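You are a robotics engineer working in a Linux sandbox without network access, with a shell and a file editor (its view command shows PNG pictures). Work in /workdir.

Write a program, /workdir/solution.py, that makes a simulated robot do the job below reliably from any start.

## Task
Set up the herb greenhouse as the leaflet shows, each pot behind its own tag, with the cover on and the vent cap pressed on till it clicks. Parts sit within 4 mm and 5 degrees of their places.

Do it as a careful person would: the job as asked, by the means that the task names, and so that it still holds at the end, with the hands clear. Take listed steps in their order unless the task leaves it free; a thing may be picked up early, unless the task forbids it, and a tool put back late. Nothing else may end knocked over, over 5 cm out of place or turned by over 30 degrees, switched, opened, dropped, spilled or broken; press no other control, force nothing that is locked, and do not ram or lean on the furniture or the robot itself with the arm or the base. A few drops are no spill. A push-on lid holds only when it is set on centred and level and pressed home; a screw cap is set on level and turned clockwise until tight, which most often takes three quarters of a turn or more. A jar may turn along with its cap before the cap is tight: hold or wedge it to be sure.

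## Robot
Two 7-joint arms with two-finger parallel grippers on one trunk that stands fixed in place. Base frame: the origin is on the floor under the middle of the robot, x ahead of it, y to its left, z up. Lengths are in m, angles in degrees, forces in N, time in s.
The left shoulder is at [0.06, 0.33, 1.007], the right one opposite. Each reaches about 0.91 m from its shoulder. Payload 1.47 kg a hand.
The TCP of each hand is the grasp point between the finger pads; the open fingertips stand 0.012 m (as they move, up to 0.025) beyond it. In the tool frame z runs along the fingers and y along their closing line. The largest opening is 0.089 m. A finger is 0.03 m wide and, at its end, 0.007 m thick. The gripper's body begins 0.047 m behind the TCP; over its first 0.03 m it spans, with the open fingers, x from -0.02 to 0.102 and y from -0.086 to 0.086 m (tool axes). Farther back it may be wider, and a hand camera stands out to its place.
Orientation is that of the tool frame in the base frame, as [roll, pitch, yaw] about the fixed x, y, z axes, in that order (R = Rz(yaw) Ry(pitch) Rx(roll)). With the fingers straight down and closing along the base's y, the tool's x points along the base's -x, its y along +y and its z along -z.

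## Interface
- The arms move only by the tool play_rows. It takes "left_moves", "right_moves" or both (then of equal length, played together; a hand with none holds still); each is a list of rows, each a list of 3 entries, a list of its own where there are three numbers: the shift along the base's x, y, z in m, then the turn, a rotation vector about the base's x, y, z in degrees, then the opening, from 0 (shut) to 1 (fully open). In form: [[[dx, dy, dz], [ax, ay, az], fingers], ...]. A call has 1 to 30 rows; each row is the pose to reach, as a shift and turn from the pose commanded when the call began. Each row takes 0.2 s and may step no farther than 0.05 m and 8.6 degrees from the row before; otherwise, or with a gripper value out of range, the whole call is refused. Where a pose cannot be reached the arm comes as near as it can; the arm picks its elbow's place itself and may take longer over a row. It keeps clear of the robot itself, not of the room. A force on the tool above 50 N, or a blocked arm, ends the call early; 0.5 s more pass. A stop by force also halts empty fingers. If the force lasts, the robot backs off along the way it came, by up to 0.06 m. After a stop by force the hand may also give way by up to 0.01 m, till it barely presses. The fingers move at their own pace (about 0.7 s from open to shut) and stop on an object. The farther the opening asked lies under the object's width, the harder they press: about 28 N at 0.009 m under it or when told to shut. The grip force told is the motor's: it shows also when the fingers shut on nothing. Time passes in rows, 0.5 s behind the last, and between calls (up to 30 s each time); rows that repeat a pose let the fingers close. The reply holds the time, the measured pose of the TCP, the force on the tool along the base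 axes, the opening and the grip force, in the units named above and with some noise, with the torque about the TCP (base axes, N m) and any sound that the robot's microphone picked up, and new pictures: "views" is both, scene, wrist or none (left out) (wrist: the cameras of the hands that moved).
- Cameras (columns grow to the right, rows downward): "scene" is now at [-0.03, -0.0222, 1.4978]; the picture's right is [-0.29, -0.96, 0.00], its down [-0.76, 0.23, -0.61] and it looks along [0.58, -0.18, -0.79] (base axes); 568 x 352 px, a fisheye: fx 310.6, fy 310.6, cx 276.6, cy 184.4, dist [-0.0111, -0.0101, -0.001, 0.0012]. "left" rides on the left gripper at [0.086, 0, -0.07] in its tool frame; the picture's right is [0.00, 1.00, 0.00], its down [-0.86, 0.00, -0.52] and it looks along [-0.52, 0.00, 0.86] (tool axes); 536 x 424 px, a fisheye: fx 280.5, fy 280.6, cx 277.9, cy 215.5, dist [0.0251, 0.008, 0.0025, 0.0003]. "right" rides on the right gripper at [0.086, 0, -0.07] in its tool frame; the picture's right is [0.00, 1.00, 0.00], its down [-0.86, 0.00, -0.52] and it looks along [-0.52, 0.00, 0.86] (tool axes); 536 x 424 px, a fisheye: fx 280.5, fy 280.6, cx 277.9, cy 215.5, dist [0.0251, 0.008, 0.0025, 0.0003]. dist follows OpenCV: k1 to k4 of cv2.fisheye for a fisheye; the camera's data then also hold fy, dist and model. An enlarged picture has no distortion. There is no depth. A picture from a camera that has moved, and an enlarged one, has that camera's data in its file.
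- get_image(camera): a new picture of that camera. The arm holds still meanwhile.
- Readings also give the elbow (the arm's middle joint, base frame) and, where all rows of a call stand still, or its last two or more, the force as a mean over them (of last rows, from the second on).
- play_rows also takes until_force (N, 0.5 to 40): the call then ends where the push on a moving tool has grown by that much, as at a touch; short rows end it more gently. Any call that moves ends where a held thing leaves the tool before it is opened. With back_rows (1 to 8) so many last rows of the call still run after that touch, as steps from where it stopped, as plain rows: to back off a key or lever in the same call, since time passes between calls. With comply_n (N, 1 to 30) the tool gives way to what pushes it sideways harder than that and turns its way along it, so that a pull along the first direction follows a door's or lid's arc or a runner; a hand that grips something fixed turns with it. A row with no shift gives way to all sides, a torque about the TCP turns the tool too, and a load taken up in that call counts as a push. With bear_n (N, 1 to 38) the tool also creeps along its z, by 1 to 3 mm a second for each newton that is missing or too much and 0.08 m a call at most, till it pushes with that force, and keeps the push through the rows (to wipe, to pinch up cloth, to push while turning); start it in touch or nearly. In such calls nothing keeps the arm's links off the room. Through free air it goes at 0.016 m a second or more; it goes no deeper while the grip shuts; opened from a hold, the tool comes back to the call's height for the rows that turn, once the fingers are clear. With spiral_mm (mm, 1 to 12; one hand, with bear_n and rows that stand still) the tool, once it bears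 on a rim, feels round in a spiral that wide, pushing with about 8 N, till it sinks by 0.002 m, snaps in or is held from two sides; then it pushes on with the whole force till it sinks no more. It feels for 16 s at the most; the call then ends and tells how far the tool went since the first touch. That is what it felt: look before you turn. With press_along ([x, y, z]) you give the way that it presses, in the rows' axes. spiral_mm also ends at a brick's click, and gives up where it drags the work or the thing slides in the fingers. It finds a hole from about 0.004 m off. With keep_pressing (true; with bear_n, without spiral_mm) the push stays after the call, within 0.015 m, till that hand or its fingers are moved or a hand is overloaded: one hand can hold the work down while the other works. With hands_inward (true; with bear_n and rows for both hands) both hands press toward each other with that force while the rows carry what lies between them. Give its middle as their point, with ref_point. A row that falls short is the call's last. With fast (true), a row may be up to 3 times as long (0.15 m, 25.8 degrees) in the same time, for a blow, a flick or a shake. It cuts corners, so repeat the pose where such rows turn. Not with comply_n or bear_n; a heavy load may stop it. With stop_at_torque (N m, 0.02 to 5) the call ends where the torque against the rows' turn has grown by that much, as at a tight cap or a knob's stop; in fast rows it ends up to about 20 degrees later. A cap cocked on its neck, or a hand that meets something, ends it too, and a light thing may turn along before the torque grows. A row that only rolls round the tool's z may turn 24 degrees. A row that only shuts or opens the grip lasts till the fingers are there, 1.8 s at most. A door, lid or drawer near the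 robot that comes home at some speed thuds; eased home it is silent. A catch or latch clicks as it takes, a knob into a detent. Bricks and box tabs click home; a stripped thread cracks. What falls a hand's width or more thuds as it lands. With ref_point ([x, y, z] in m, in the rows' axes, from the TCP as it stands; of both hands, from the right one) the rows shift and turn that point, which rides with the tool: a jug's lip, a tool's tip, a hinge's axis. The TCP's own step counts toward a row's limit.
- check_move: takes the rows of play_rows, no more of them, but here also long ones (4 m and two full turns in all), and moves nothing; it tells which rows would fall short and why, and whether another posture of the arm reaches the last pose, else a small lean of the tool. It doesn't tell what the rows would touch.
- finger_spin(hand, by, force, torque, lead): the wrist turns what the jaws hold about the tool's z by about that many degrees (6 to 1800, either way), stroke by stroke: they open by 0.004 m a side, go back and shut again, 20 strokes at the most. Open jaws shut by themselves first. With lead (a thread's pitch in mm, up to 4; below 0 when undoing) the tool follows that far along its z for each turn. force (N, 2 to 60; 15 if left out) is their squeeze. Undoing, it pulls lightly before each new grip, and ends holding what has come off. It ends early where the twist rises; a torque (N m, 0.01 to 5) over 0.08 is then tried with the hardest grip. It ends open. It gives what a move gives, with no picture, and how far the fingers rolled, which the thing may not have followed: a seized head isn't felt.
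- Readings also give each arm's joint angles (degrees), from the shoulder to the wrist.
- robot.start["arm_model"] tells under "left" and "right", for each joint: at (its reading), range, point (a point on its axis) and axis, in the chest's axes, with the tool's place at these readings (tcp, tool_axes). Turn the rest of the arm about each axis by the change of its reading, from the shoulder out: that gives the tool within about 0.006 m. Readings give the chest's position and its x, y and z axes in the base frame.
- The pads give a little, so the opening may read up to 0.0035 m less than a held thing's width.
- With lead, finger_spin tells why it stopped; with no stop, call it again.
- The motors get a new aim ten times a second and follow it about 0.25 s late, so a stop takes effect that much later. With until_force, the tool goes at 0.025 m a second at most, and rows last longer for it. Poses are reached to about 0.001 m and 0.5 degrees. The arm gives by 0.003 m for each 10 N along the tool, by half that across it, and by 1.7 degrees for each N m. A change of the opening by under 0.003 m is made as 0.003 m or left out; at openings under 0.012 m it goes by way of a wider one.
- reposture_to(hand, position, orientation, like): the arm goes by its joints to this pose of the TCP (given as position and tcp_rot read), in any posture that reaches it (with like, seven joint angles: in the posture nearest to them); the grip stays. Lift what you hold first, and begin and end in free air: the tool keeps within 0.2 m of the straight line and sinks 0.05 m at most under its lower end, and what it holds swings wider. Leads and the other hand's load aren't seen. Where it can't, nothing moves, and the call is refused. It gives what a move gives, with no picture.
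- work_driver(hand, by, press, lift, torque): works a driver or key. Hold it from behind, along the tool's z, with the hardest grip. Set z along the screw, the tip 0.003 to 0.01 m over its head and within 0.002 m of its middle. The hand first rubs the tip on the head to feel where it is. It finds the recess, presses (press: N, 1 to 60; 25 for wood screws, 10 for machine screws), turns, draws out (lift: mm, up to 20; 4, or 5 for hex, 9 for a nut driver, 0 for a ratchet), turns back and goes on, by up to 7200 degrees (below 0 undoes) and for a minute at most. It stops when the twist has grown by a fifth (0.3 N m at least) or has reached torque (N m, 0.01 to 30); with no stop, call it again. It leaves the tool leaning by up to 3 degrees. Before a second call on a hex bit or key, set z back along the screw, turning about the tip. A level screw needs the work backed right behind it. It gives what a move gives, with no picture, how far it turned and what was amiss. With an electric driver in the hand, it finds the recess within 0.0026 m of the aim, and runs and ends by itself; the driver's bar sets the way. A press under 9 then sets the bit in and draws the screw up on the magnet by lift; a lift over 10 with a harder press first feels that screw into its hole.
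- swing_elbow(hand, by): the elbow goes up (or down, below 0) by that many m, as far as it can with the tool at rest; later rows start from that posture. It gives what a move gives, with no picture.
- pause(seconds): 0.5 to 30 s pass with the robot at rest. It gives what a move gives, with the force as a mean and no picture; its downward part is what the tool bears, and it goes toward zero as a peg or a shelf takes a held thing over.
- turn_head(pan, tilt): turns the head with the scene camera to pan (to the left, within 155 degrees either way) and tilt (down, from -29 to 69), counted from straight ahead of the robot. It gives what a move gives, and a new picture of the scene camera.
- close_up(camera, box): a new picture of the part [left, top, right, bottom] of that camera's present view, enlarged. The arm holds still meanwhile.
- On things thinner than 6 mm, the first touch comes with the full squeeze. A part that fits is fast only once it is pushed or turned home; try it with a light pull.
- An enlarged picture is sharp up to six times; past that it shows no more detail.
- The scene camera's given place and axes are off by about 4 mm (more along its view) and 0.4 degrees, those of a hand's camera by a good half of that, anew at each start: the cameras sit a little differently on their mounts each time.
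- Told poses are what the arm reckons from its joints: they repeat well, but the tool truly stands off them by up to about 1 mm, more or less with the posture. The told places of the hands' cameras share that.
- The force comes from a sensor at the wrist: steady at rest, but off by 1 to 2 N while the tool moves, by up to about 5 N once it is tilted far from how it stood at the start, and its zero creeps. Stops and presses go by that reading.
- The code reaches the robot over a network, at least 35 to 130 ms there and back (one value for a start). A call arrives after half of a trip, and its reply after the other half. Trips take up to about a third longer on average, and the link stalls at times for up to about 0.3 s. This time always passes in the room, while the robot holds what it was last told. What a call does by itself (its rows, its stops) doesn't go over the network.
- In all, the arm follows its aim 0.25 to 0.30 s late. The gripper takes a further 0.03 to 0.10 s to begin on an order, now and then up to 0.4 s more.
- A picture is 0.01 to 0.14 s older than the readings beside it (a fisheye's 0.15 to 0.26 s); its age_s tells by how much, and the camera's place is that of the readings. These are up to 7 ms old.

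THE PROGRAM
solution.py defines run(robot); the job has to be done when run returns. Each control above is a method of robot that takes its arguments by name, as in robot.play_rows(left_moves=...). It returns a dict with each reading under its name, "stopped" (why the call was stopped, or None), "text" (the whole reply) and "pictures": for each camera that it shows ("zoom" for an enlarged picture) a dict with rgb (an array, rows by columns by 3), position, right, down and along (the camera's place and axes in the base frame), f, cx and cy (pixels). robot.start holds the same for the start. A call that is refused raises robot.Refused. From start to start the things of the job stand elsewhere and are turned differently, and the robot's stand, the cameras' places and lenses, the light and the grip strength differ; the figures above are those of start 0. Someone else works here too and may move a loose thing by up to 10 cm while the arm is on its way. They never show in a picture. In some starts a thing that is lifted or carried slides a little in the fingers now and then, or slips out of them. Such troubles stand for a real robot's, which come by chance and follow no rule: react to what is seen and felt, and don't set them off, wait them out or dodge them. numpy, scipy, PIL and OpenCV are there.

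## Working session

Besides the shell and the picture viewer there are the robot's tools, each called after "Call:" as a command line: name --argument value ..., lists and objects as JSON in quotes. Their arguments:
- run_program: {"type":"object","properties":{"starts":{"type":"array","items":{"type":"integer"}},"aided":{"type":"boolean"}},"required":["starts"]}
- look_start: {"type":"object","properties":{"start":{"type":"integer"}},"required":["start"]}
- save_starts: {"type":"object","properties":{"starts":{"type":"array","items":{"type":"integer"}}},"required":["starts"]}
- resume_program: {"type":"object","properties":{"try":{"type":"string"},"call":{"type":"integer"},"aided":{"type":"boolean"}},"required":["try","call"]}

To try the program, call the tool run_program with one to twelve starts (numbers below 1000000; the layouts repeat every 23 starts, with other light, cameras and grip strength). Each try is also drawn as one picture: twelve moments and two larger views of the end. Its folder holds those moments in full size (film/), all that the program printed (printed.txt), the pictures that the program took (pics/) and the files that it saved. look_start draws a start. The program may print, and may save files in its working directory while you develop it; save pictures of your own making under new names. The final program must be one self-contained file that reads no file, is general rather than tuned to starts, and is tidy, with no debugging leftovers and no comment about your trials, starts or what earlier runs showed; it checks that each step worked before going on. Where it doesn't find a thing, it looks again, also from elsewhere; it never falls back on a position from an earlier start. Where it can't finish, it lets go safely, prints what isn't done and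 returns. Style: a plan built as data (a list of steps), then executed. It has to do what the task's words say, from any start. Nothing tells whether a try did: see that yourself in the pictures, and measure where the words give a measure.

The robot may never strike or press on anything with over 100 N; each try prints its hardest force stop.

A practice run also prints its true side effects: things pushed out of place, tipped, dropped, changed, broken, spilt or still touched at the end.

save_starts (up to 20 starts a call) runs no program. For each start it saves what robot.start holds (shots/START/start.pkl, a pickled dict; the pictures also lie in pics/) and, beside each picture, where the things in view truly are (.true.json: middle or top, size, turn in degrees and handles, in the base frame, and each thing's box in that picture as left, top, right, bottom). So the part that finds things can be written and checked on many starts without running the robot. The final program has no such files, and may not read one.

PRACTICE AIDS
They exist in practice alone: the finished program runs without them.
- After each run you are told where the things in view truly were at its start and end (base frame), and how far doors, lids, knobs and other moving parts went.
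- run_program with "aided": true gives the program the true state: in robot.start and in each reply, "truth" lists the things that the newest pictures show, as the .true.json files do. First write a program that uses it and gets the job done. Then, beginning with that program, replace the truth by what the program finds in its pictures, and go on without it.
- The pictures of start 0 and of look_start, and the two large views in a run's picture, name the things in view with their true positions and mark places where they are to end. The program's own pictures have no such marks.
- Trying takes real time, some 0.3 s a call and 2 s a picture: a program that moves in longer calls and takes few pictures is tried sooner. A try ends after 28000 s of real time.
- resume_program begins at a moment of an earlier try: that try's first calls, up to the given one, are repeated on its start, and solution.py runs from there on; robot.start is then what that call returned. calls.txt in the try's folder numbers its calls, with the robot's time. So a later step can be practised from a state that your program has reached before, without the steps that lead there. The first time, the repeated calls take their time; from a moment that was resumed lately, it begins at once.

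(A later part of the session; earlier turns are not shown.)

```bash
            if arm.pose[2, 3] > goal[2, 3] + 0.004:
                raise Trouble(f"the fingers met something over the {part.name}")
            arm.rise(0.0005 if flat else 0.001)
        arm.grip(0)
        if abs(arm.width - hold.width + 0.001) > 0.004:
            arm.grip(hold.opening)
            raise Trouble(f"the fingers did not close on the {part.name}")
        self.failures.pop()
        arm.load, arm.hold, arm.held, part.upset = part, hold, inv(arm.pose) @ part.pose, True
        arm.held[1, 3] -= place(arm.held, hold.point)[1]
        arm.rise(0.03)

    def sight_load(self, arm, view):
        """Finds how the load sits in the fingers now."""
        part, pivot = arm.load, arm.hold.point
        slides = [np.zeros(6)] + [s * step for step in np.diag([0.004] * 3 + [6] * 3) for s in (1, -1)]
        finds = []
        for slide in slides:
            found = fit([view], nudged(part.pose, slide, pivot), part.shape.held, part.spread(0.002, 2, 3), FINE, pivot)
            finds.append(Find(merit(found, 0.25) - 0.04 * slide.any(), found.pose, None))
            if finds[-1].score > SURE_FIT:
                break
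        best = best_of(finds)
        if best.score < GOOD_FIT:
            raise Trouble(f"the {part.name} does not sit in the fingers as it should")
        arm.held, part.pose = inv(arm.pose) @ best.pose, best.pose

    def sight_trough(self, view):
        trough = self.trough
        found = fit([view], trough.pose, trough.shape.seated, (0.002, 0.002, 0, 0, 0, 1), COARSE)
        if merit(found, 0.2) < GOOD_FIT or apart(found.pose, trough.pose) > 0.003:
            find = best_of(self.search(view, trough, trough.pose[:3, 3], 0.12))
            if find.score < 0.5 * GOOD_FIT:
                raise Trouble("the trough is no longer where it was")
            self.note(trough, find.pose)

    def sight_seat(self, view, part):
        seat = part.seat_pose()
        found = fit([view.past(part.solids())], seat, part.setting.mark, (0.002, 0.002, 0, 0, 0, 0), FINE)
        if found.seen > 0.5 and found.support > 0.7:
            self.note(part.base, shifted(part.base.pose, (found.pose - seat)[:3, 3]))

    def deliver(self, part, move):
        arm, setting, spin = move.arm, part.setting, inv(part.seat_pose()) @ move.target

        def tool(height, shift=np.zeros(3)):
            return shifted(part.seat_pose() @ spin @ inv(arm.held), shift + height * UP)

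        nearer, higher = setting.standoff
        self.travel(arm, tool(higher, -nearer * turn(lean_of(tool(0))[0] * UP)[:, 0]))
        view = arm.look()
        self.sight_load(arm, view)
        self.sight_trough(view if part.name == "cover" else view.past(part.solids()))
        self.sight_seat(view, part)
        self.travel(arm, tool(higher)) if apart(arm.aim, tool(0)) > nearer + 0.01 else arm.move(tool(higher), step=0.025)
        relief, entered, drift = Relief(self.obstacles(part), self.table), False, np.zeros(3)
        for offset in setting.offsets:
            shift = part.seat_pose()[:3, :2] @ offset
            for height in () if entered else setting.heights:
                arm.move(tool(height, shift), step=0.015, settle=3)
                view = arm.look(np.vstack([place(pose, part.skin) for pose in (part.pose, part.seat_pose())]))
                self.sight_load(arm, view)
                self.sight_seat(view, part)
                arm.aim = arm.pose
            room = relief.gap(place(tool(0), hand_points(move.hold.release)))
            lowest = np.clip(0.001 - room, setting.sink, setting.drop)
            over = min(setting.heights[-1] - 0.002, (part.pose - part.seat_pose())[2, 3])
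            arm.move(tool(over, shift - drift), tool(lowest, shift - drift), step=0.0025, until_force=3)
            height = (part.pose - part.seat_pose())[2, 3]
            if height < max(0, lowest) + setting.slack:
                return self.let_go(arm, move.hold.release)
            entered = height < setting.entry
            drift = (drift + (arm.pose - tool(0, shift))[:3, 3] / 2) * (1, 1, 0)
            arm.rise(0.002 if entered else max(0.004, setting.heights[0] - height))
        raise Trouble(f"the {part.name} does not go down on its seat")

    def set_down(self, arm, target):
        goal = target @ inv(arm.held)
        self.travel(arm, shifted(goal, 0.025 * UP))
        arm.move(shifted(goal, -0.014 * UP), step=0.003, until_force=2.5)
        self.let_go(arm, arm.hold.opening)

    def let_go(self, arm, opening):
        arm.load = None
        arm.grip(opening)
        arm.rise(0.05)

    def in_place(self, part, pose):
        seat = part.seat_pose()
        point = part.holds[0].point
        miss = place(pose, point) - place(seat, point)
        twist = min(abs(nearest(yaw_of(pose) - yaw_of(seat) - spin, 0, 360)) for spin in part.shape.spins)
        return (norm(miss[:2]) < 0.004 and abs(miss[2]) < 0.0035 and tilt_of(pose) < 4.5
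                and (twist < 4.5 or part.shape.spins is ROUND))

    def seen_seated(self, part, view):
        seat = part.seat_pose()
        tilt = 1 if len(part.shape.seated) > 1 else 0
        found = fit([view], seat, part.shape.seated, part.spread(0.002, tilt, 2), FINE, part.holds[0].point)
        return found.pose if merit(found, 0.3) > GOOD_FIT and self.in_place(part, found.pose) else None

    # The steps of the plan, and their checks.

    def find_all(self, *parts):
        self.survey(*(part for part in parts if part.pose is None))

    def check_found(self, *parts):
        for part in parts:
            if part.pose is None:
                raise Trouble(f"the {part.name} is nowhere to be seen")

    def read_leaflet(self, trough):
        behind = box((0.22, 0.3), (-0.3, 0.3), (0, 0.27)) + trough.pose[:3, 3]
        herbs = herbs_on_leaflet(View(close_up(self.robot, "scene", self.look_round(), behind)))
        if not herbs:
            raise Trouble("the leaflet can't be made out")
        for herb, y in zip(herbs, BAYS):
            for kind in ("pot", "tag"):
                self.parts[f"{herb} {kind}"].seat[1, 3] = y

    def put(self, part):
        """Brings a part to its seat; by way of a free place where no grip suits both ends."""
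        part.placed = False
        if not part.upset:
            self.use(Chooser(self, part).to_seat(part.pose).arm)
            if part.base is self.trough:
                self.find(self.trough)
        for _ in range(MOVES_PER_TRY):
            self.find(part)
            if self.in_place(part, part.pose):
                return
            chooser = Chooser(self, part, self.failures)
            direct = chooser.to_seat(part.pose)
            detour = chooser.to_better_place() if direct.cost > EASY else NO_MOVE
            move = direct if direct.cost < detour.cost + 0.3 else detour
            if move.cost > HOPELESS:
                raise Trouble(f"no hand can get at the {part.name}")
            if move.arm is not self.worker:
                self.use(move.arm)
                self.find(part)
            self.take(part, move)
            if move is direct:
                return self.deliver(part, move)
            self.set_down(move.arm, move.target)
        raise Trouble(f"the {part.name} can't be laid so that it can be put in")

    def check_seated(self, part):
        seat = part.seat_pose()
        frame = around(seat, part.shape.seated, 0.008)
        pose = self.seen_seated(part, self.worker.look(frame))
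        if pose is None:
            pose = self.seen_seated(part, self.hover(frame.mean(0), 0.17 + 0.3 * part.radius, 0.03).look(frame))
        if pose is None:
            part.placed = False
            raise Trouble(f"the {part.name} does not sit in its place")
        spot = place(pose, part.holds[0].point) - place(seat, part.holds[0].point)
        part.pose, part.placed, part.upset = shifted(seat, spot * (1, 1, 0)), True, False

    def press(self, cap):
        """Presses on the cap's middle with shut fingers, straight down, till it clicks."""
        if not cap.placed:
            self.put(cap)
            self.check_seated(cap)
        arm, point = self.worker, place(cap.pose, CAP_HEIGHT * UP)
        poses = [pinch(point, 0, 0.0005, heading(point - arm.shoulder), tilt) for tilt in (18, 24, 30)]
        top = next((pose for pose in poses if arm.strain(pose) < 0.6), poses[-1])
        arm.grip(0)
        self.travel(arm, shifted(top, 0.01 * UP))
        if not arm.move(shifted(top, -0.006 * UP), step=0.003, until_force=3):
            raise Trouble("the fingers did not meet the cap")
        rest, way = arm.force, np.zeros(6)
        while not self.clicked and arm.force[2] - rest[2] < PRESS_LIMIT and way[2] > -0.06:
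            step = np.array([*(0.0004 * (arm.force - rest)[:2]), -0.003, 0, 0, 0])
            reply = arm.send([step / 2, step, step])
            self.clicked, way = bool(reply.get("heard")), way + step
            if reply["stopped"]:
                break
        if not reply["stopped"]:
            arm.send([-way * k / 6 for k in (1, 2, 3, 4, 5, 6, 6)])
        arm.aim = arm.pose
        arm.rise(0.05)
        arm.grip(FULL_OPENING)

    def check_clicked(self, cap):
        self.check_seated(cap)
        if not self.clicked:
            raise Trouble("the cap has not clicked")

    def recover(self):
        """Sets down what the hand still holds, and lifts the hand clear."""
        arm = self.worker
        for part in self.parts.values():
            if part.upset and not (arm and arm.load is part):
                gap = Relief(self.obstacles(part), self.table + BOARD).gap(place(part.pose, part.skin))
                part.pose = shifted(part.pose, -max(0, gap) * UP)
        if arm and arm.load:
            part, chooser = arm.load, Chooser(self, arm.load)
            picks = (np.zeros((1, 3)), arm.pose[None], np.zeros(1))
            self.set_down(arm, cheapest(chooser.carry(arm, part.pose, arm.hold, picks, target, 0.004)
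                                        for target in chooser.free_poses({0, *part.shape.stable})).target)
        elif arm:
            arm.rise(0.1 if arm.stuck else 0.03)
        if arm and arm.stuck:
            arm.go_home()

    def park(self):
        self.use(None)
E
python3 - <<'E'
s=open('/workdir/src/d_view.py').read()
s=s.replace("        self.blockers = list(blockers)\n        self.fields = {}","        self.from_afar = pose is None\n        self.blockers = list(blockers)\n        self.fields = {}")
open('/workdir/src/d_view.py','w').write(s)
E
cat > t.py <<'E'
from dev import *
import time
class Fake:
    start=pickle.load(open('shots/0/start.pkl','rb'))
t0=time.time(); J=Job(Fake); print('init',time.time()-t0,len(hand_points(0.05)),{n:len(p.skin) for n,p in J.parts.items()})
P=J.parts
for ty,tx,tyaw in ((0.005,0.725,-6),(0.11,0.70,6),(-0.05,.69,-15)):
    J=Job(Fake); P=J.parts
    J.note(P['trough'],upright((tx,ty,.74),tyaw))
    for n,(x,y,z,yaw) in {'deck':(.669,-.242,.765,92),'cover':(.675,-.373,.75,92),'basil pot':(.675,.235,.75,0),'chives pot':(.765,.235,.75,0),'sage pot':(.575,.235,.75,0),'basil tag':(.766,.335,.75,0),'chives tag':(.636,.335,.75,0),'sage tag':(.701,.335,.75,0),'cap':(.575,.335,.75,0)}.items(): J.note(P[n],upright((x,y+ty,z),yaw))
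    for h,y in zip(HERBS,BAYS):
        for k in('pot','tag'): P[f'{h} {k}'].seat[1,3]=y
    def show(m): return f'{m.cost:.2f} {m.arm.side[0]} {m.lean.round()} -> {m.target[:3,3].round(2)} t{tilt_of(m.target):.0f}' if m.arm else 'none'
    for n in ['deck',*POTS,*TAGS,'cover','cap']:
        p=P[n]; t0=time.time(); m=Chooser(J,p).to_seat(p.pose); print(ty,n,show(m),f'{time.time()-t0:.1f}s')
        if n in('chives pot','sage tag') and ty>=0:
            for yaw in (0,90,180,270):
                p.upset=True; p.pose=pose_of((.70,.25+ty,.75))@laid(p.shape.solids,0,yaw,p.shape.stable[-1]); t0=time.time(); C=Chooser(J,p)
                if 'pot' in n: p.pose=shifted(p.pose,(.06,0,0))
                print('     fallen',yaw,show(C.to_seat(p.pose)),'|',show(C.to_better_place()),f'{time.time()-t0:.1f}s')
        p.pose=p.seat_pose(); p.placed=True
E
python3 t.py
```

```text
init 0.25849056243896484 678 {'trough': 672, 'deck': 490, 'basil pot': 1468, 'chives pot': 1468, 'sage pot': 1468, 'basil tag': 894, 'chives tag': 894, 'sage tag': 894, 'cover': 1503, 'cap': 1524}
0.005 deck 0.25 r [-268.   20.    0.] -> [0.72 0.   0.79] t0 0.0s
0.005 basil pot 0.41 l [-60.  30.   0.] -> [0.75 0.08 0.75] t0 0.1s
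0.005 chives pot 0.06 l [15. 25.  0.] -> [0.74 0.   0.75] t0 0.1s
     fallen 0 none | 0.46 l [ 0. 10.  0.] -> [ 0.57 -0.06  0.74] t0 4.0s
     fallen 90 1.02 l [ 87. -15. -15.] -> [0.74 0.   0.75] t0 | 0.26 l [-93.  25.  15.] -> [0.57 0.08 0.74] t0 4.5s
     fallen 180 2.08 l [-187.  -30.  -29.] -> [0.74 0.   0.75] t0 | 0.26 l [-3. 25. 15.] -> [ 0.57 -0.06  0.74] t0 3.3s
     fallen 270 1.64 l [-87. -15.  15.] -> [0.74 0.   0.75] t0 | 0.29 l [-87.  -5.  15.] -> [0.76 0.24 0.75] t0 4.3s
0.005 sage pot 0.19 r [45. 25.  0.] -> [ 0.73 -0.07  0.75] t0 0.1s
0.005 basil tag 0.02 l [ 0. 20.  0.] -> [0.7  0.09 0.78] t0 0.0s
0.005 chives tag 0.15 l [ 0. 15.  0.] -> [0.69 0.01 0.78] t0 0.0s
0.005 sage tag 0.10 l [ 0. 20.  0.] -> [ 0.68 -0.07  0.78] t0 0.0s
     fallen 0 none | 1.38 l [0. 0. 0.] -> [0.55 0.26 0.75] t90 0.7s
     fallen 90 1.39 l [ 90. -25.   0.] -> [ 0.68 -0.07  0.78] t0 | 1.37 l [-90.   0.   0.] -> [ 0.59 -0.09  0.74] t90 0.9s
     fallen 180 none | 1.37 l [0. 5. 0.] -> [ 0.6  -0.01  0.74] t90 0.7s
     fallen 270 9.04 l [-90. -25.   0.] -> [ 0.68 -0.07  0.78] t0 | 1.36 l [-90.  -5.   0.] -> [ 0.57 -0.04  0.74] t90 0.9s
0.005 cover 0.10 r [-43.  25.   0.] -> [0.72 0.   0.79] t0 0.1s
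0.005 cap 0.03 l [-60.  20.   0.] -> [0.72 0.   0.88] t0 0.1s
0.11 deck 0.21 r [-268.   20.    0.] -> [0.7  0.11 0.79] t0 0.0s
0.11 basil pot 0.35 l [-60.  25.   0.] -> [0.71 0.19 0.75] t0 0.1s
0.11 chives pot 0.06 l [30. 25.  0.] -> [0.71 0.11 0.75] t0 0.1s
     fallen 0 none | 0.47 l [ 3. 10. 15.] -> [0.57 0.04 0.74] t0 3.1s
     fallen 90 1.06 l [ 87. -15. -15.] -> [0.71 0.11 0.75] t0 | 0.31 l [-93.  25.  15.] -> [0.57 0.11 0.74] t0 4.0s
     fallen 180 5.46 l [-173.  -35.   29.] -> [0.71 0.11 0.75] t0 | 0.36 l [  3.  25. -15.] -> [0.57 0.04 0.74] t0 2.9s
     fallen 270 2.24 l [-90. -15.   0.] -> [0.71 0.11 0.75] t0 | 0.34 l [-267.   25.  -15.] -> [0.57 0.11 0.74] t0 4.2s
0.11 sage pot 0.39 l [-60.  25.   0.] -> [0.72 0.03 0.75] t0 0.1s
0.11 basil tag 0.02 l [ 0. 20.  0.] -> [0.66 0.18 0.78] t0 0.0s
0.11 chives tag 0.12 l [ 0. 15.  0.] -> [0.66 0.11 0.78] t0 0.0s
0.11 sage tag 0.05 l [ 0. 20.  0.] -> [0.67 0.03 0.78] t0 0.0s
     fallen 0 none | 1.19 l [0. 0. 0.] -> [0.55 0.33 0.75] t90 0.6s
     fallen 90 1.17 l [ 90. -35.   0.] -> [0.67 0.03 0.78] t0 | 1.22 l [-90. -20.   0.] -> [0.59 0.32 0.75] t90 0.9s
     fallen 180 none | 1.21 l [0. 0. 0.] -> [0.6  0.06 0.74] t90 0.7s
     fallen 270 8.95 l [-90. -25.   0.] -> [0.67 0.03 0.78] t0 | 1.22 l [ 90. -10.   0.] -> [0.59 0.37 0.75] t90 0.9s
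0.11 cover 0.15 r [-43.  30.   0.] -> [0.7  0.11 0.79] t0 0.1s
0.11 cap 0.01 l [-45.  20.   0.] -> [0.7  0.11 0.88] t0 0.1s
-0.05 deck 0.28 r [-268.   20.    0.] -> [ 0.69 -0.05  0.79] t0 0.0s
-0.05 basil pot 0.17 l [-60.  25.   0.] -> [0.72 0.02 0.75] t0 0.1s
-0.05 chives pot 0.05 l [-60.  25.   0.] -> [ 0.7  -0.05  0.75] t0 0.1s
-0.05 sage pot 0.32 r [90. 25.  0.] -> [ 0.68 -0.13  0.75] t0 0.1s
-0.05 basil tag 0.03 l [ 0. 20.  0.] -> [0.68 0.03 0.78] t0 0.0s
-0.05 chives tag 0.15 l [ 0. 15.  0.] -> [ 0.66 -0.04  0.78] t0 0.0s
-0.05 sage tag 0.10 l [ 0. 20.  0.] -> [ 0.63 -0.12  0.78] t0 0.0s
-0.05 cover 0.09 r [-43.  25.   0.] -> [ 0.69 -0.05  0.79] t0 0.1s
-0.05 cap 0.00 l [-60.  20.   0.] -> [ 0.69 -0.05  0.88] t0 0.1s
```

```bash
cd /workdir && ls && wc -l src/*.py zdbg.py zhooks.py && cat mk.sh mkd.sh
```

```text
ba.py
common.py
dbg.py
dev.py
ds.py
e1.py
e10.py
e2.py
e3.py
e4.py
e5.py
e6.py
e7.py
e8.py
e9.py
fing.py
geo.py
kin.py
lib0.py
mk.sh
mkd.sh
mont.py
mv.py
old
pics
runs
shots
solution.py
src
start0
sv.py
t.py
t2.py
tmp
tsurvey.py
zdbg.py
zhooks.py
   18 src/a_head.py
  126 src/b_geom.py
  103 src/d_view.py
  124 src/e_fit.py
  198 src/f_parts.py
  172 src/g_arm.py
  519 src/h_job.py
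   46 src/i_plan.py
   81 zdbg.py
   14 zhooks.py
 1401 total
#!/bin/bash
cat "$@" > /workdir/solution.py
#!/bin/bash
cd /workdir; cat src/*.py zdbg.py zhooks.py "$@" > solution.py; python3 -c "import ast;ast.parse(open('solution.py').read())"
```

```bash
cd /workdir && cat src/a_*.py src/b_*.py src/c_*.py
```

```text
"""Sets up the herb greenhouse: deck, pots, tags, cover and vent cap.

Lengths are in m and angles in degrees. A pose is a 4 x 4 matrix in the base frame.
"""
from collections import namedtuple
from copy import copy
from itertools import product

import cv2
import numpy as np
from numpy.linalg import inv, norm
from scipy.spatial import ConvexHull
from scipy.spatial.transform import Rotation


class Trouble(Exception):
    """Something did not go as meant; the step may be tried again."""


# ---------------------------------------------------------------- geometry

UP = np.array([0.0, 0.0, 1.0])


def unit(vectors):
    return vectors / np.maximum(norm(vectors, axis=-1, keepdims=True), 1e-12)


def dot(a, b):
    return np.sum(a * b, axis=-1, keepdims=True)


def pose_of(position=(0, 0, 0), rotation=np.eye(3)):
    pose = np.eye(4)
    pose[:3, :3], pose[:3, 3] = rotation, position
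    return pose


def turn(vector):
    return Rotation.from_rotvec(vector, degrees=True).as_matrix()


def turn_vector(rotation):
    return Rotation.from_matrix(rotation).as_rotvec(degrees=True)


def upright(position, yaw=0.0):
    return pose_of(position, turn(yaw * UP))


def place(pose, points):
    """Points of a pose's frame in the base frame; for a stack of poses, a stack of them."""
    turned = np.asarray(points, float) @ np.swapaxes(pose[..., :3, :3], -1, -2)
    return turned + (pose[:3, 3] if pose.ndim == 2 else pose[:, None, :3, 3])


def shifted(pose, shift):
    return pose_of(pose[:3, 3] + shift, pose[:3, :3])


def nudged(pose, step, pivot=(0, 0, 0)):
    """The pose shifted by step[:3] and turned by step[3:] about a point of its own frame."""
    rotation = turn(step[3:]) @ pose[:3, :3]
    return pose_of(place(pose, pivot) + step[:3] - rotation @ pivot, rotation)


def between(start, goal):
    """The step that nudges start to goal."""
    return np.append(goal[:3, 3] - start[:3, 3], turn_vector(goal[:3, :3] @ start[:3, :3].T))


def heading(vector):
    return float(np.degrees(np.arctan2(vector[1], vector[0])))


def yaw_of(pose):
    return heading(pose[:3, 0])


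def tilt_of(pose):
    return float(np.degrees(np.arccos(np.clip(pose[2, 2], -1, 1))))


def nearest(angle, to, period):
    return to + (angle - to + period / 2) % period - period / 2


def apart(a, b):
    """Level distance between two poses."""
    return float(norm(a[:2, 3] - b[:2, 3]))


def circle(radius, z, x=0.0, y=0.0, count=36):
    a = np.linspace(0, 2 * np.pi, count, endpoint=False)
    return np.stack([x + radius * np.cos(a), y + radius * np.sin(a), np.full(count, z)], 1)


def box(xs, ys, zs):
    return np.array([(x, y, z) for x in xs for y in ys for z in zs], float)


def rectangle(length, width, z, x=0.0, y=0.0):
    return box((x - length / 2, x + length / 2), (y - width / 2, y + width / 2), (z,))


def cylinder(radius, low, high):
    return np.vstack([circle(radius, low), circle(radius, high)])


def rounded(length, width, radius, heights):
    return np.vstack([circle(radius, z, x, y, 12) for z in heights
                      for x, y, _ in rectangle(length - 2 * radius, width - 2 * radius, 0)])


def skin(solids, spacing):
    """Points all over the faces of convex bodies."""
    patches = []
    for body in solids:
        for face in body[ConvexHull(body).simplices]:
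            steps = np.linspace(0, 1, int(norm(face - np.roll(face, 1, 0), axis=1).max() / spacing) + 2)
            patches.append(np.array([(a, b, 1 - a - b) for a in steps for b in steps if a + b < 1.0001]) @ face)
    points = np.vstack(list(solids) + patches)
    return points[np.unique(np.round(points / spacing), axis=0, return_index=True)[1]]


class Relief:
    """A map of how high things stand over the table, each widened by a margin."""

    CELL, CORNER, SIZE = 0.002, (0.1, -1.0), (550, 1000)

    def __init__(self, bodies, floor, margin=0.0):
        top = np.full(self.SIZE, floor, np.float32)
        for body in sorted(bodies, key=lambda body: body[:, 2].max()):
            corners = np.int32(16 * (body[:, :2] - self.CORNER)[:, ::-1] / self.CELL)
            cv2.fillConvexPoly(top, cv2.convexHull(corners), max(floor, body[:, 2].max()), shift=4)
        self.top = cv2.dilate(top, cv2.getStructuringElement(cv2.MORPH_ELLIPSE, (2 * int(margin / self.CELL) + 1,) * 2))

    def under(self, points):
        cells = np.clip(np.rint((points[..., :2] - self.CORNER) / self.CELL), 0, np.subtract(self.SIZE, 1)).astype(int)
        return self.top[cells[..., 0], cells[..., 1]]

    def gap(self, points):
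        """How far a body's points could sink before one of them touches."""
        return (points[..., 2] - self.under(points)).min(-1)cat: 'src/c_*.py': No such file or directory
```

```bash
cd /workdir && cat src/d_*.py src/e_*.py
```

```text
# ---------------------------------------------------------------- pictures

class View:
    """A picture, its camera's pose, and the convex bodies that hide parts of it."""

    def __init__(self, picture, pose=None, blockers=()):
        self.rgb = np.asarray(picture["rgb"], np.float32)
        axes = np.array([picture["right"], picture["down"], picture["along"]], float).T
        self.pose = pose_of(picture["position"], axes) if pose is None else pose
        self.focal = np.array([picture["f"], picture.get("fy", picture["f"])], float)
        self.middle = np.array([picture["cx"], picture["cy"]], float)
        self.dist = picture["dist"] if picture.get("model") == "fisheye" else None
        self.from_afar = pose is None
        self.blockers = list(blockers)
        self.fields = {}

    def past(self, bodies):
        """The same view with more bodies in the way."""
        other = copy(self)
        other.blockers = self.blockers + list(bodies)
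        return other

    def flat(self, points):
        """Points on the camera's unit plane."""
        local = (np.asarray(points, float) - self.pose[:3, 3]) @ self.pose[:3, :3]
        return local[..., :2] / np.maximum(local[..., 2:], 1e-4)

    def project(self, points):
        flat = self.flat(points)
        if self.dist is not None:
            radius = np.maximum(norm(flat, axis=-1, keepdims=True), 1e-9)
            angle = np.arctan(radius)
            flat = flat * angle * (1 + sum(k * angle ** (2 * i + 2) for i, k in enumerate(self.dist))) / radius
        return flat * self.focal + self.middle

    def slid(self, pose, level):
        """A pose moved along the line of sight to a height."""
        ray = (pose - self.pose)[:3, 3]
        return shifted(pose, ray * (level - pose[2, 3]) / ray[2])

    def pixel_size(self, point):
        return float(norm(point - self.pose[:3, 3]) / self.focal[0])

    def hull(self, points):
        """Indices of the points that make a convex body's outline, clockwise in the picture."""
        return cv2.convexHull((1000 * self.flat(points)).astype(np.float32), returnPoints=False)[:, 0]

    def covered(self, points, body, margin=0.0):
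        """Which points lie within the outline of a convex body, widened by margin pixels."""
        corners = self.flat(body[self.hull(body)])
        sides = np.roll(corners, -1, 0) - corners
        outward = sides[:, ::-1] * (1, -1) / np.maximum(norm(sides, axis=1, keepdims=True), 1e-12)
        beyond = self.flat(points) @ outward.T - (corners * outward).sum(1)
        return beyond.max(-1) * self.focal[0] < margin

    def shows(self, points, margin=3.0):
        pixels = self.project(points)
        seen = ((pixels > margin) & (pixels < np.array(self.rgb.shape[1::-1]) - 1 - margin)).all(-1)
        for body in self.blockers:
            seen &= ~self.covered(points, body, margin)
        return seen

    def field(self, name):
        if name not in self.fields:
            self.fields[name] = FIELDS[name](cv2.GaussianBlur(self.rgb, (0, 0), 0.8)).astype(np.float32)
        return self.fields[name]


def sample(image, pixels):
    pixels = np.asarray(pixels, np.float32)
    grid = pixels.reshape(-1, pixels.shape[-2], 2)
    values = cv2.remap(image, grid[..., 0], grid[..., 1], cv2.INTER_LINEAR, borderMode=cv2.BORDER_REPLICATE)
    return values.reshape(pixels.shape[:-1] + image.shape[2:])


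def share(rgb, weights):
    """A mix of the colour channels, relative to the brightness."""
    return rgb @ np.array(weights, np.float32) / (rgb.mean(-1) + 25)


FIELDS = {
    "bright": lambda rgb: rgb.max(-1) / 150,
    "light": lambda rgb: rgb.mean(-1) / 150,
    "dark": lambda rgb: -rgb.max(-1) / 150,
    "white": lambda rgb: rgb.min(-1) / 120,
    "not white": lambda rgb: -rgb.min(-1) / 120,
    "grey": lambda rgb: share(rgb, (-1.5, 0, 1.5)) - rgb.mean(-1) / 200,
    "green": lambda rgb: share(rgb, (-1, 1, 0)),
    "red": lambda rgb: share(rgb, (1.5, -2.7, 1.2)),
    "yellow": lambda rgb: share(rgb, (-1.5, 3, -1.5)),
    "blue": lambda rgb: share(rgb, (-0.7, 0, 0.7)),
}


# Each tint's red and blue, less its green, relative to the brightness.
PAINTS = {"red": (0.5, -0.27), "yellow": (0.15, -0.48), "green": (-0.28, -0.3), "blue": (-0.08, 0.2)}
TINTS = {**PAINTS, "wood": (0.18, -0.23), "pale": (0.02, -0.04)}


def has_tint(rgb, name):
    chroma = np.stack([share(rgb, (1, -1, 0)), share(rgb, (0, -1, 1))], -1)
    return norm(chroma[..., None, :] - list(TINTS.values()), axis=-1).argmin(-1) == list(TINTS).index(name)

# ---------------------------------------------------------------- fitting outlines to pictures

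# A convex body, or with chain an open clockwise line, inside which the named field is higher.
Outline = namedtuple("Outline", "field points chain behind", defaults=(False, ()))
Fit = namedtuple("Fit", "pose support seen")


def trace(view, pose, outline, margin=2.5):
    """Points along the visible part of an outline, in the thing's frame, and their outward normals."""
    corners = outline.points
    if not outline.chain:
        order = view.hull(place(pose, corners))
        corners = corners[np.append(order, order[0])]
    run = np.append(0, np.cumsum(norm(np.diff(view.project(place(pose, corners)), axis=0), axis=1)))
    count = int(np.clip(run[-1] / 2.5, 4, 160))
    at = (np.arange(count) + 0.5) * run[-1] / count
    points, ahead = (np.stack([np.interp(s, run, c) for c in corners.T], 1) for s in (at, at + 0.05))
    world = place(pose, points)
    along = view.project(place(pose, ahead)) - view.project(world)
    normals = along[:, ::-1] * (1, -1) / np.maximum(norm(along, axis=1, keepdims=True), 1e-9)
    seen = view.shows(world, margin)
    for body in outline.behind:
        seen &= ~view.covered(world, place(pose, body), margin)
    return points[seen], normals[seen], count


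def find_edges(field, pixels, normals, reach):
    """Where the field falls most steeply along each normal: offsets in pixels, and the falls."""
    steps = np.arange(-np.ceil(reach) - 1.5, np.ceil(reach) + 1.6, 0.5)
    profiles = sample(field, pixels[:, None] + normals[:, None] * steps[:, None])
    falls, steps = profiles[:, :-4] - profiles[:, 4:], steps[2:-2]
    peaks = (falls[:, 1:-1] >= falls[:, :-2]) & (falls[:, 1:-1] >= falls[:, 2:])
    liking = falls[:, 1:-1] * peaks * (1 - 0.5 * (steps[1:-1] / steps[-1]) ** 2)
    best, rows = liking.argmax(1) + 1, np.arange(len(pixels))
    before, fall, after = (falls[rows, best + k] for k in (-1, 0, 1))
    fine = np.clip(0.5 * (before - after) / np.minimum(before - 2 * fall + after, -1e-9), -1, 1)
    return steps[best] + 0.5 * fine, np.where(liking.max(1) > 0, fall, 0.0)


def fit(views, pose, outlines, spread, reaches, pivot=(0, 0, 0)):
    """Moves a thing's pose till its outlines lie on the pictures' edges.

    spread tells how far each of the six coordinates may be off; reaches are the search distances of
    the passes. support is the share of the visible outline that found an edge, seen the visible share.
    """
    units = np.diag(np.asarray(spread, float))[np.flatnonzero(spread)]
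    state = np.zeros(len(units))
    for reach in reaches:
        now = nudged(pose, state @ units, pivot)
        probes = [nudged(pose, state @ units + 0.01 * unit, pivot) for unit in units]
        tables = []
        for view in views:
            window = max(1.5, reach / view.pixel_size(place(now, pivot)))
            for outline in outlines:
                points, normals, count = trace(view, now, outline)
                if len(points):
                    pixels = view.project(place(now, points))
                    slopes = [((view.project(place(p, points)) - pixels) * normals).sum(1) / 0.01 for p in probes]
                    tables.append(np.column_stack([*find_edges(view.field(outline.field), pixels, normals, window),
                                                   np.tile((window, 1 / count), (len(points), 1)), *slopes]))
        if not tables:
            return Fit(pose, 0.0, 0.0)
        table = np.vstack(tables)
        (offsets, falls, windows, shares), slopes = table[:, :4].T, table[:, 4:]
        trust = np.clip((falls - 0.015) / 0.06, 0, 1)
        step = np.zeros(len(units))
        for tightness in (1, 1, 2, 2, 4, 4):
            misses = offsets - slopes @ step
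            weights = trust / (1 + (misses / np.maximum(windows / tightness, 0.6)) ** 2) ** 2
            normal = slopes.T @ (slopes * weights[:, None]) + np.eye(len(units))
            step = np.linalg.solve(normal, slopes.T @ (weights * offsets) - state)
        state = state + step
    found = (trust > 0.3) & (np.abs(offsets - slopes @ step) < np.maximum(1.0, windows / 2))
    return Fit(nudged(pose, state @ units, pivot), np.average(found, weights=shares),
               shares.sum() / len(views) / len(outlines))


def painted(view, pose, outlines, colour):
    """The share of a thing's outline that has its colour just inside."""
    hits = [np.zeros(0)]
    for outline in outlines:
        points, normals, _ = trace(view, pose, outline)
        if outline.field == colour and len(points):
            inside = view.project(place(pose, points)) - normals * 0.0015 / view.pixel_size(pose[:3, 3])
            hits.append(has_tint(sample(view.rgb, inside), colour))
    return np.concatenate(hits).sum() / max(1, len(np.concatenate(hits)))


def slope_map(image):
    return np.dstack(np.gradient(cv2.GaussianBlur(image, (0, 0), 1.2)))


def sweep(view, outlines, poses, radius, cell, count):
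    """The poses that match the picture's edges best when slid level by up to radius, with their scores."""
    eye, middle = view.pose[:3, 3], poses[0][:3, 3]
    level = np.mean([place(poses[0], outline.points)[:, 2].mean() for outline in outlines])
    shadows = [[(eye + (p - eye) * (level - eye[2]) / (p[:, 2:] - eye[2]) - middle)[:, :2] / cell
                for p in (place(pose, outline.points) for outline in outlines)] for pose in poses]
    half, slide = int(max(np.abs(s).max() for group in shadows for s in group)) + 5, int(radius / cell)
    steps = np.arange(-half - slide, half + slide + 1) * cell
    grid = np.dstack(np.meshgrid(middle[0] + steps, middle[1] + steps) + (np.full((len(steps),) * 2, level),))
    pixels, seen = view.project(grid), view.shows(grid, 4.0)[..., None]
    blur = max(0.3, 0.5 * cell / view.pixel_size(middle))
    slopes = {}
    for name in {outline.field for outline in outlines}:
        slope = slope_map(sample(cv2.GaussianBlur(view.field(name), (0, 0), blur), pixels))
        slopes[name] = (seen * slope / (norm(slope, axis=2, keepdims=True) + 0.015)).astype(np.float32)
    scores = []
    for group in shadows:
        score, weight = 0, 0
        for name, slope in slopes.items():
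            mask = np.zeros((2 * half + 1,) * 2, np.float32)
            for outline, shadow in zip(outlines, group):
                if outline.field == name:
                    cv2.fillConvexPoly(mask, cv2.convexHull(np.int32(16 * (shadow + half))), 1.0, shift=4)
            pattern = slope_map(mask)
            score = score + cv2.matchTemplate(slope, pattern, cv2.TM_CCORR)
            weight += norm(pattern, axis=2).sum()
        scores.append(score / weight)
    best, which = np.max(scores, 0), np.argmax(scores, 0)
    rows, columns = np.nonzero(best >= cv2.dilate(best, np.ones((7, 7))))
    peaks = sorted(zip(best[rows, columns], rows, columns), reverse=True)[:count]
    return [(score, shifted(poses[which[r, c]], cell * np.array([c - slide, r - slide, 0]))) for score, r, c in peaks]
```

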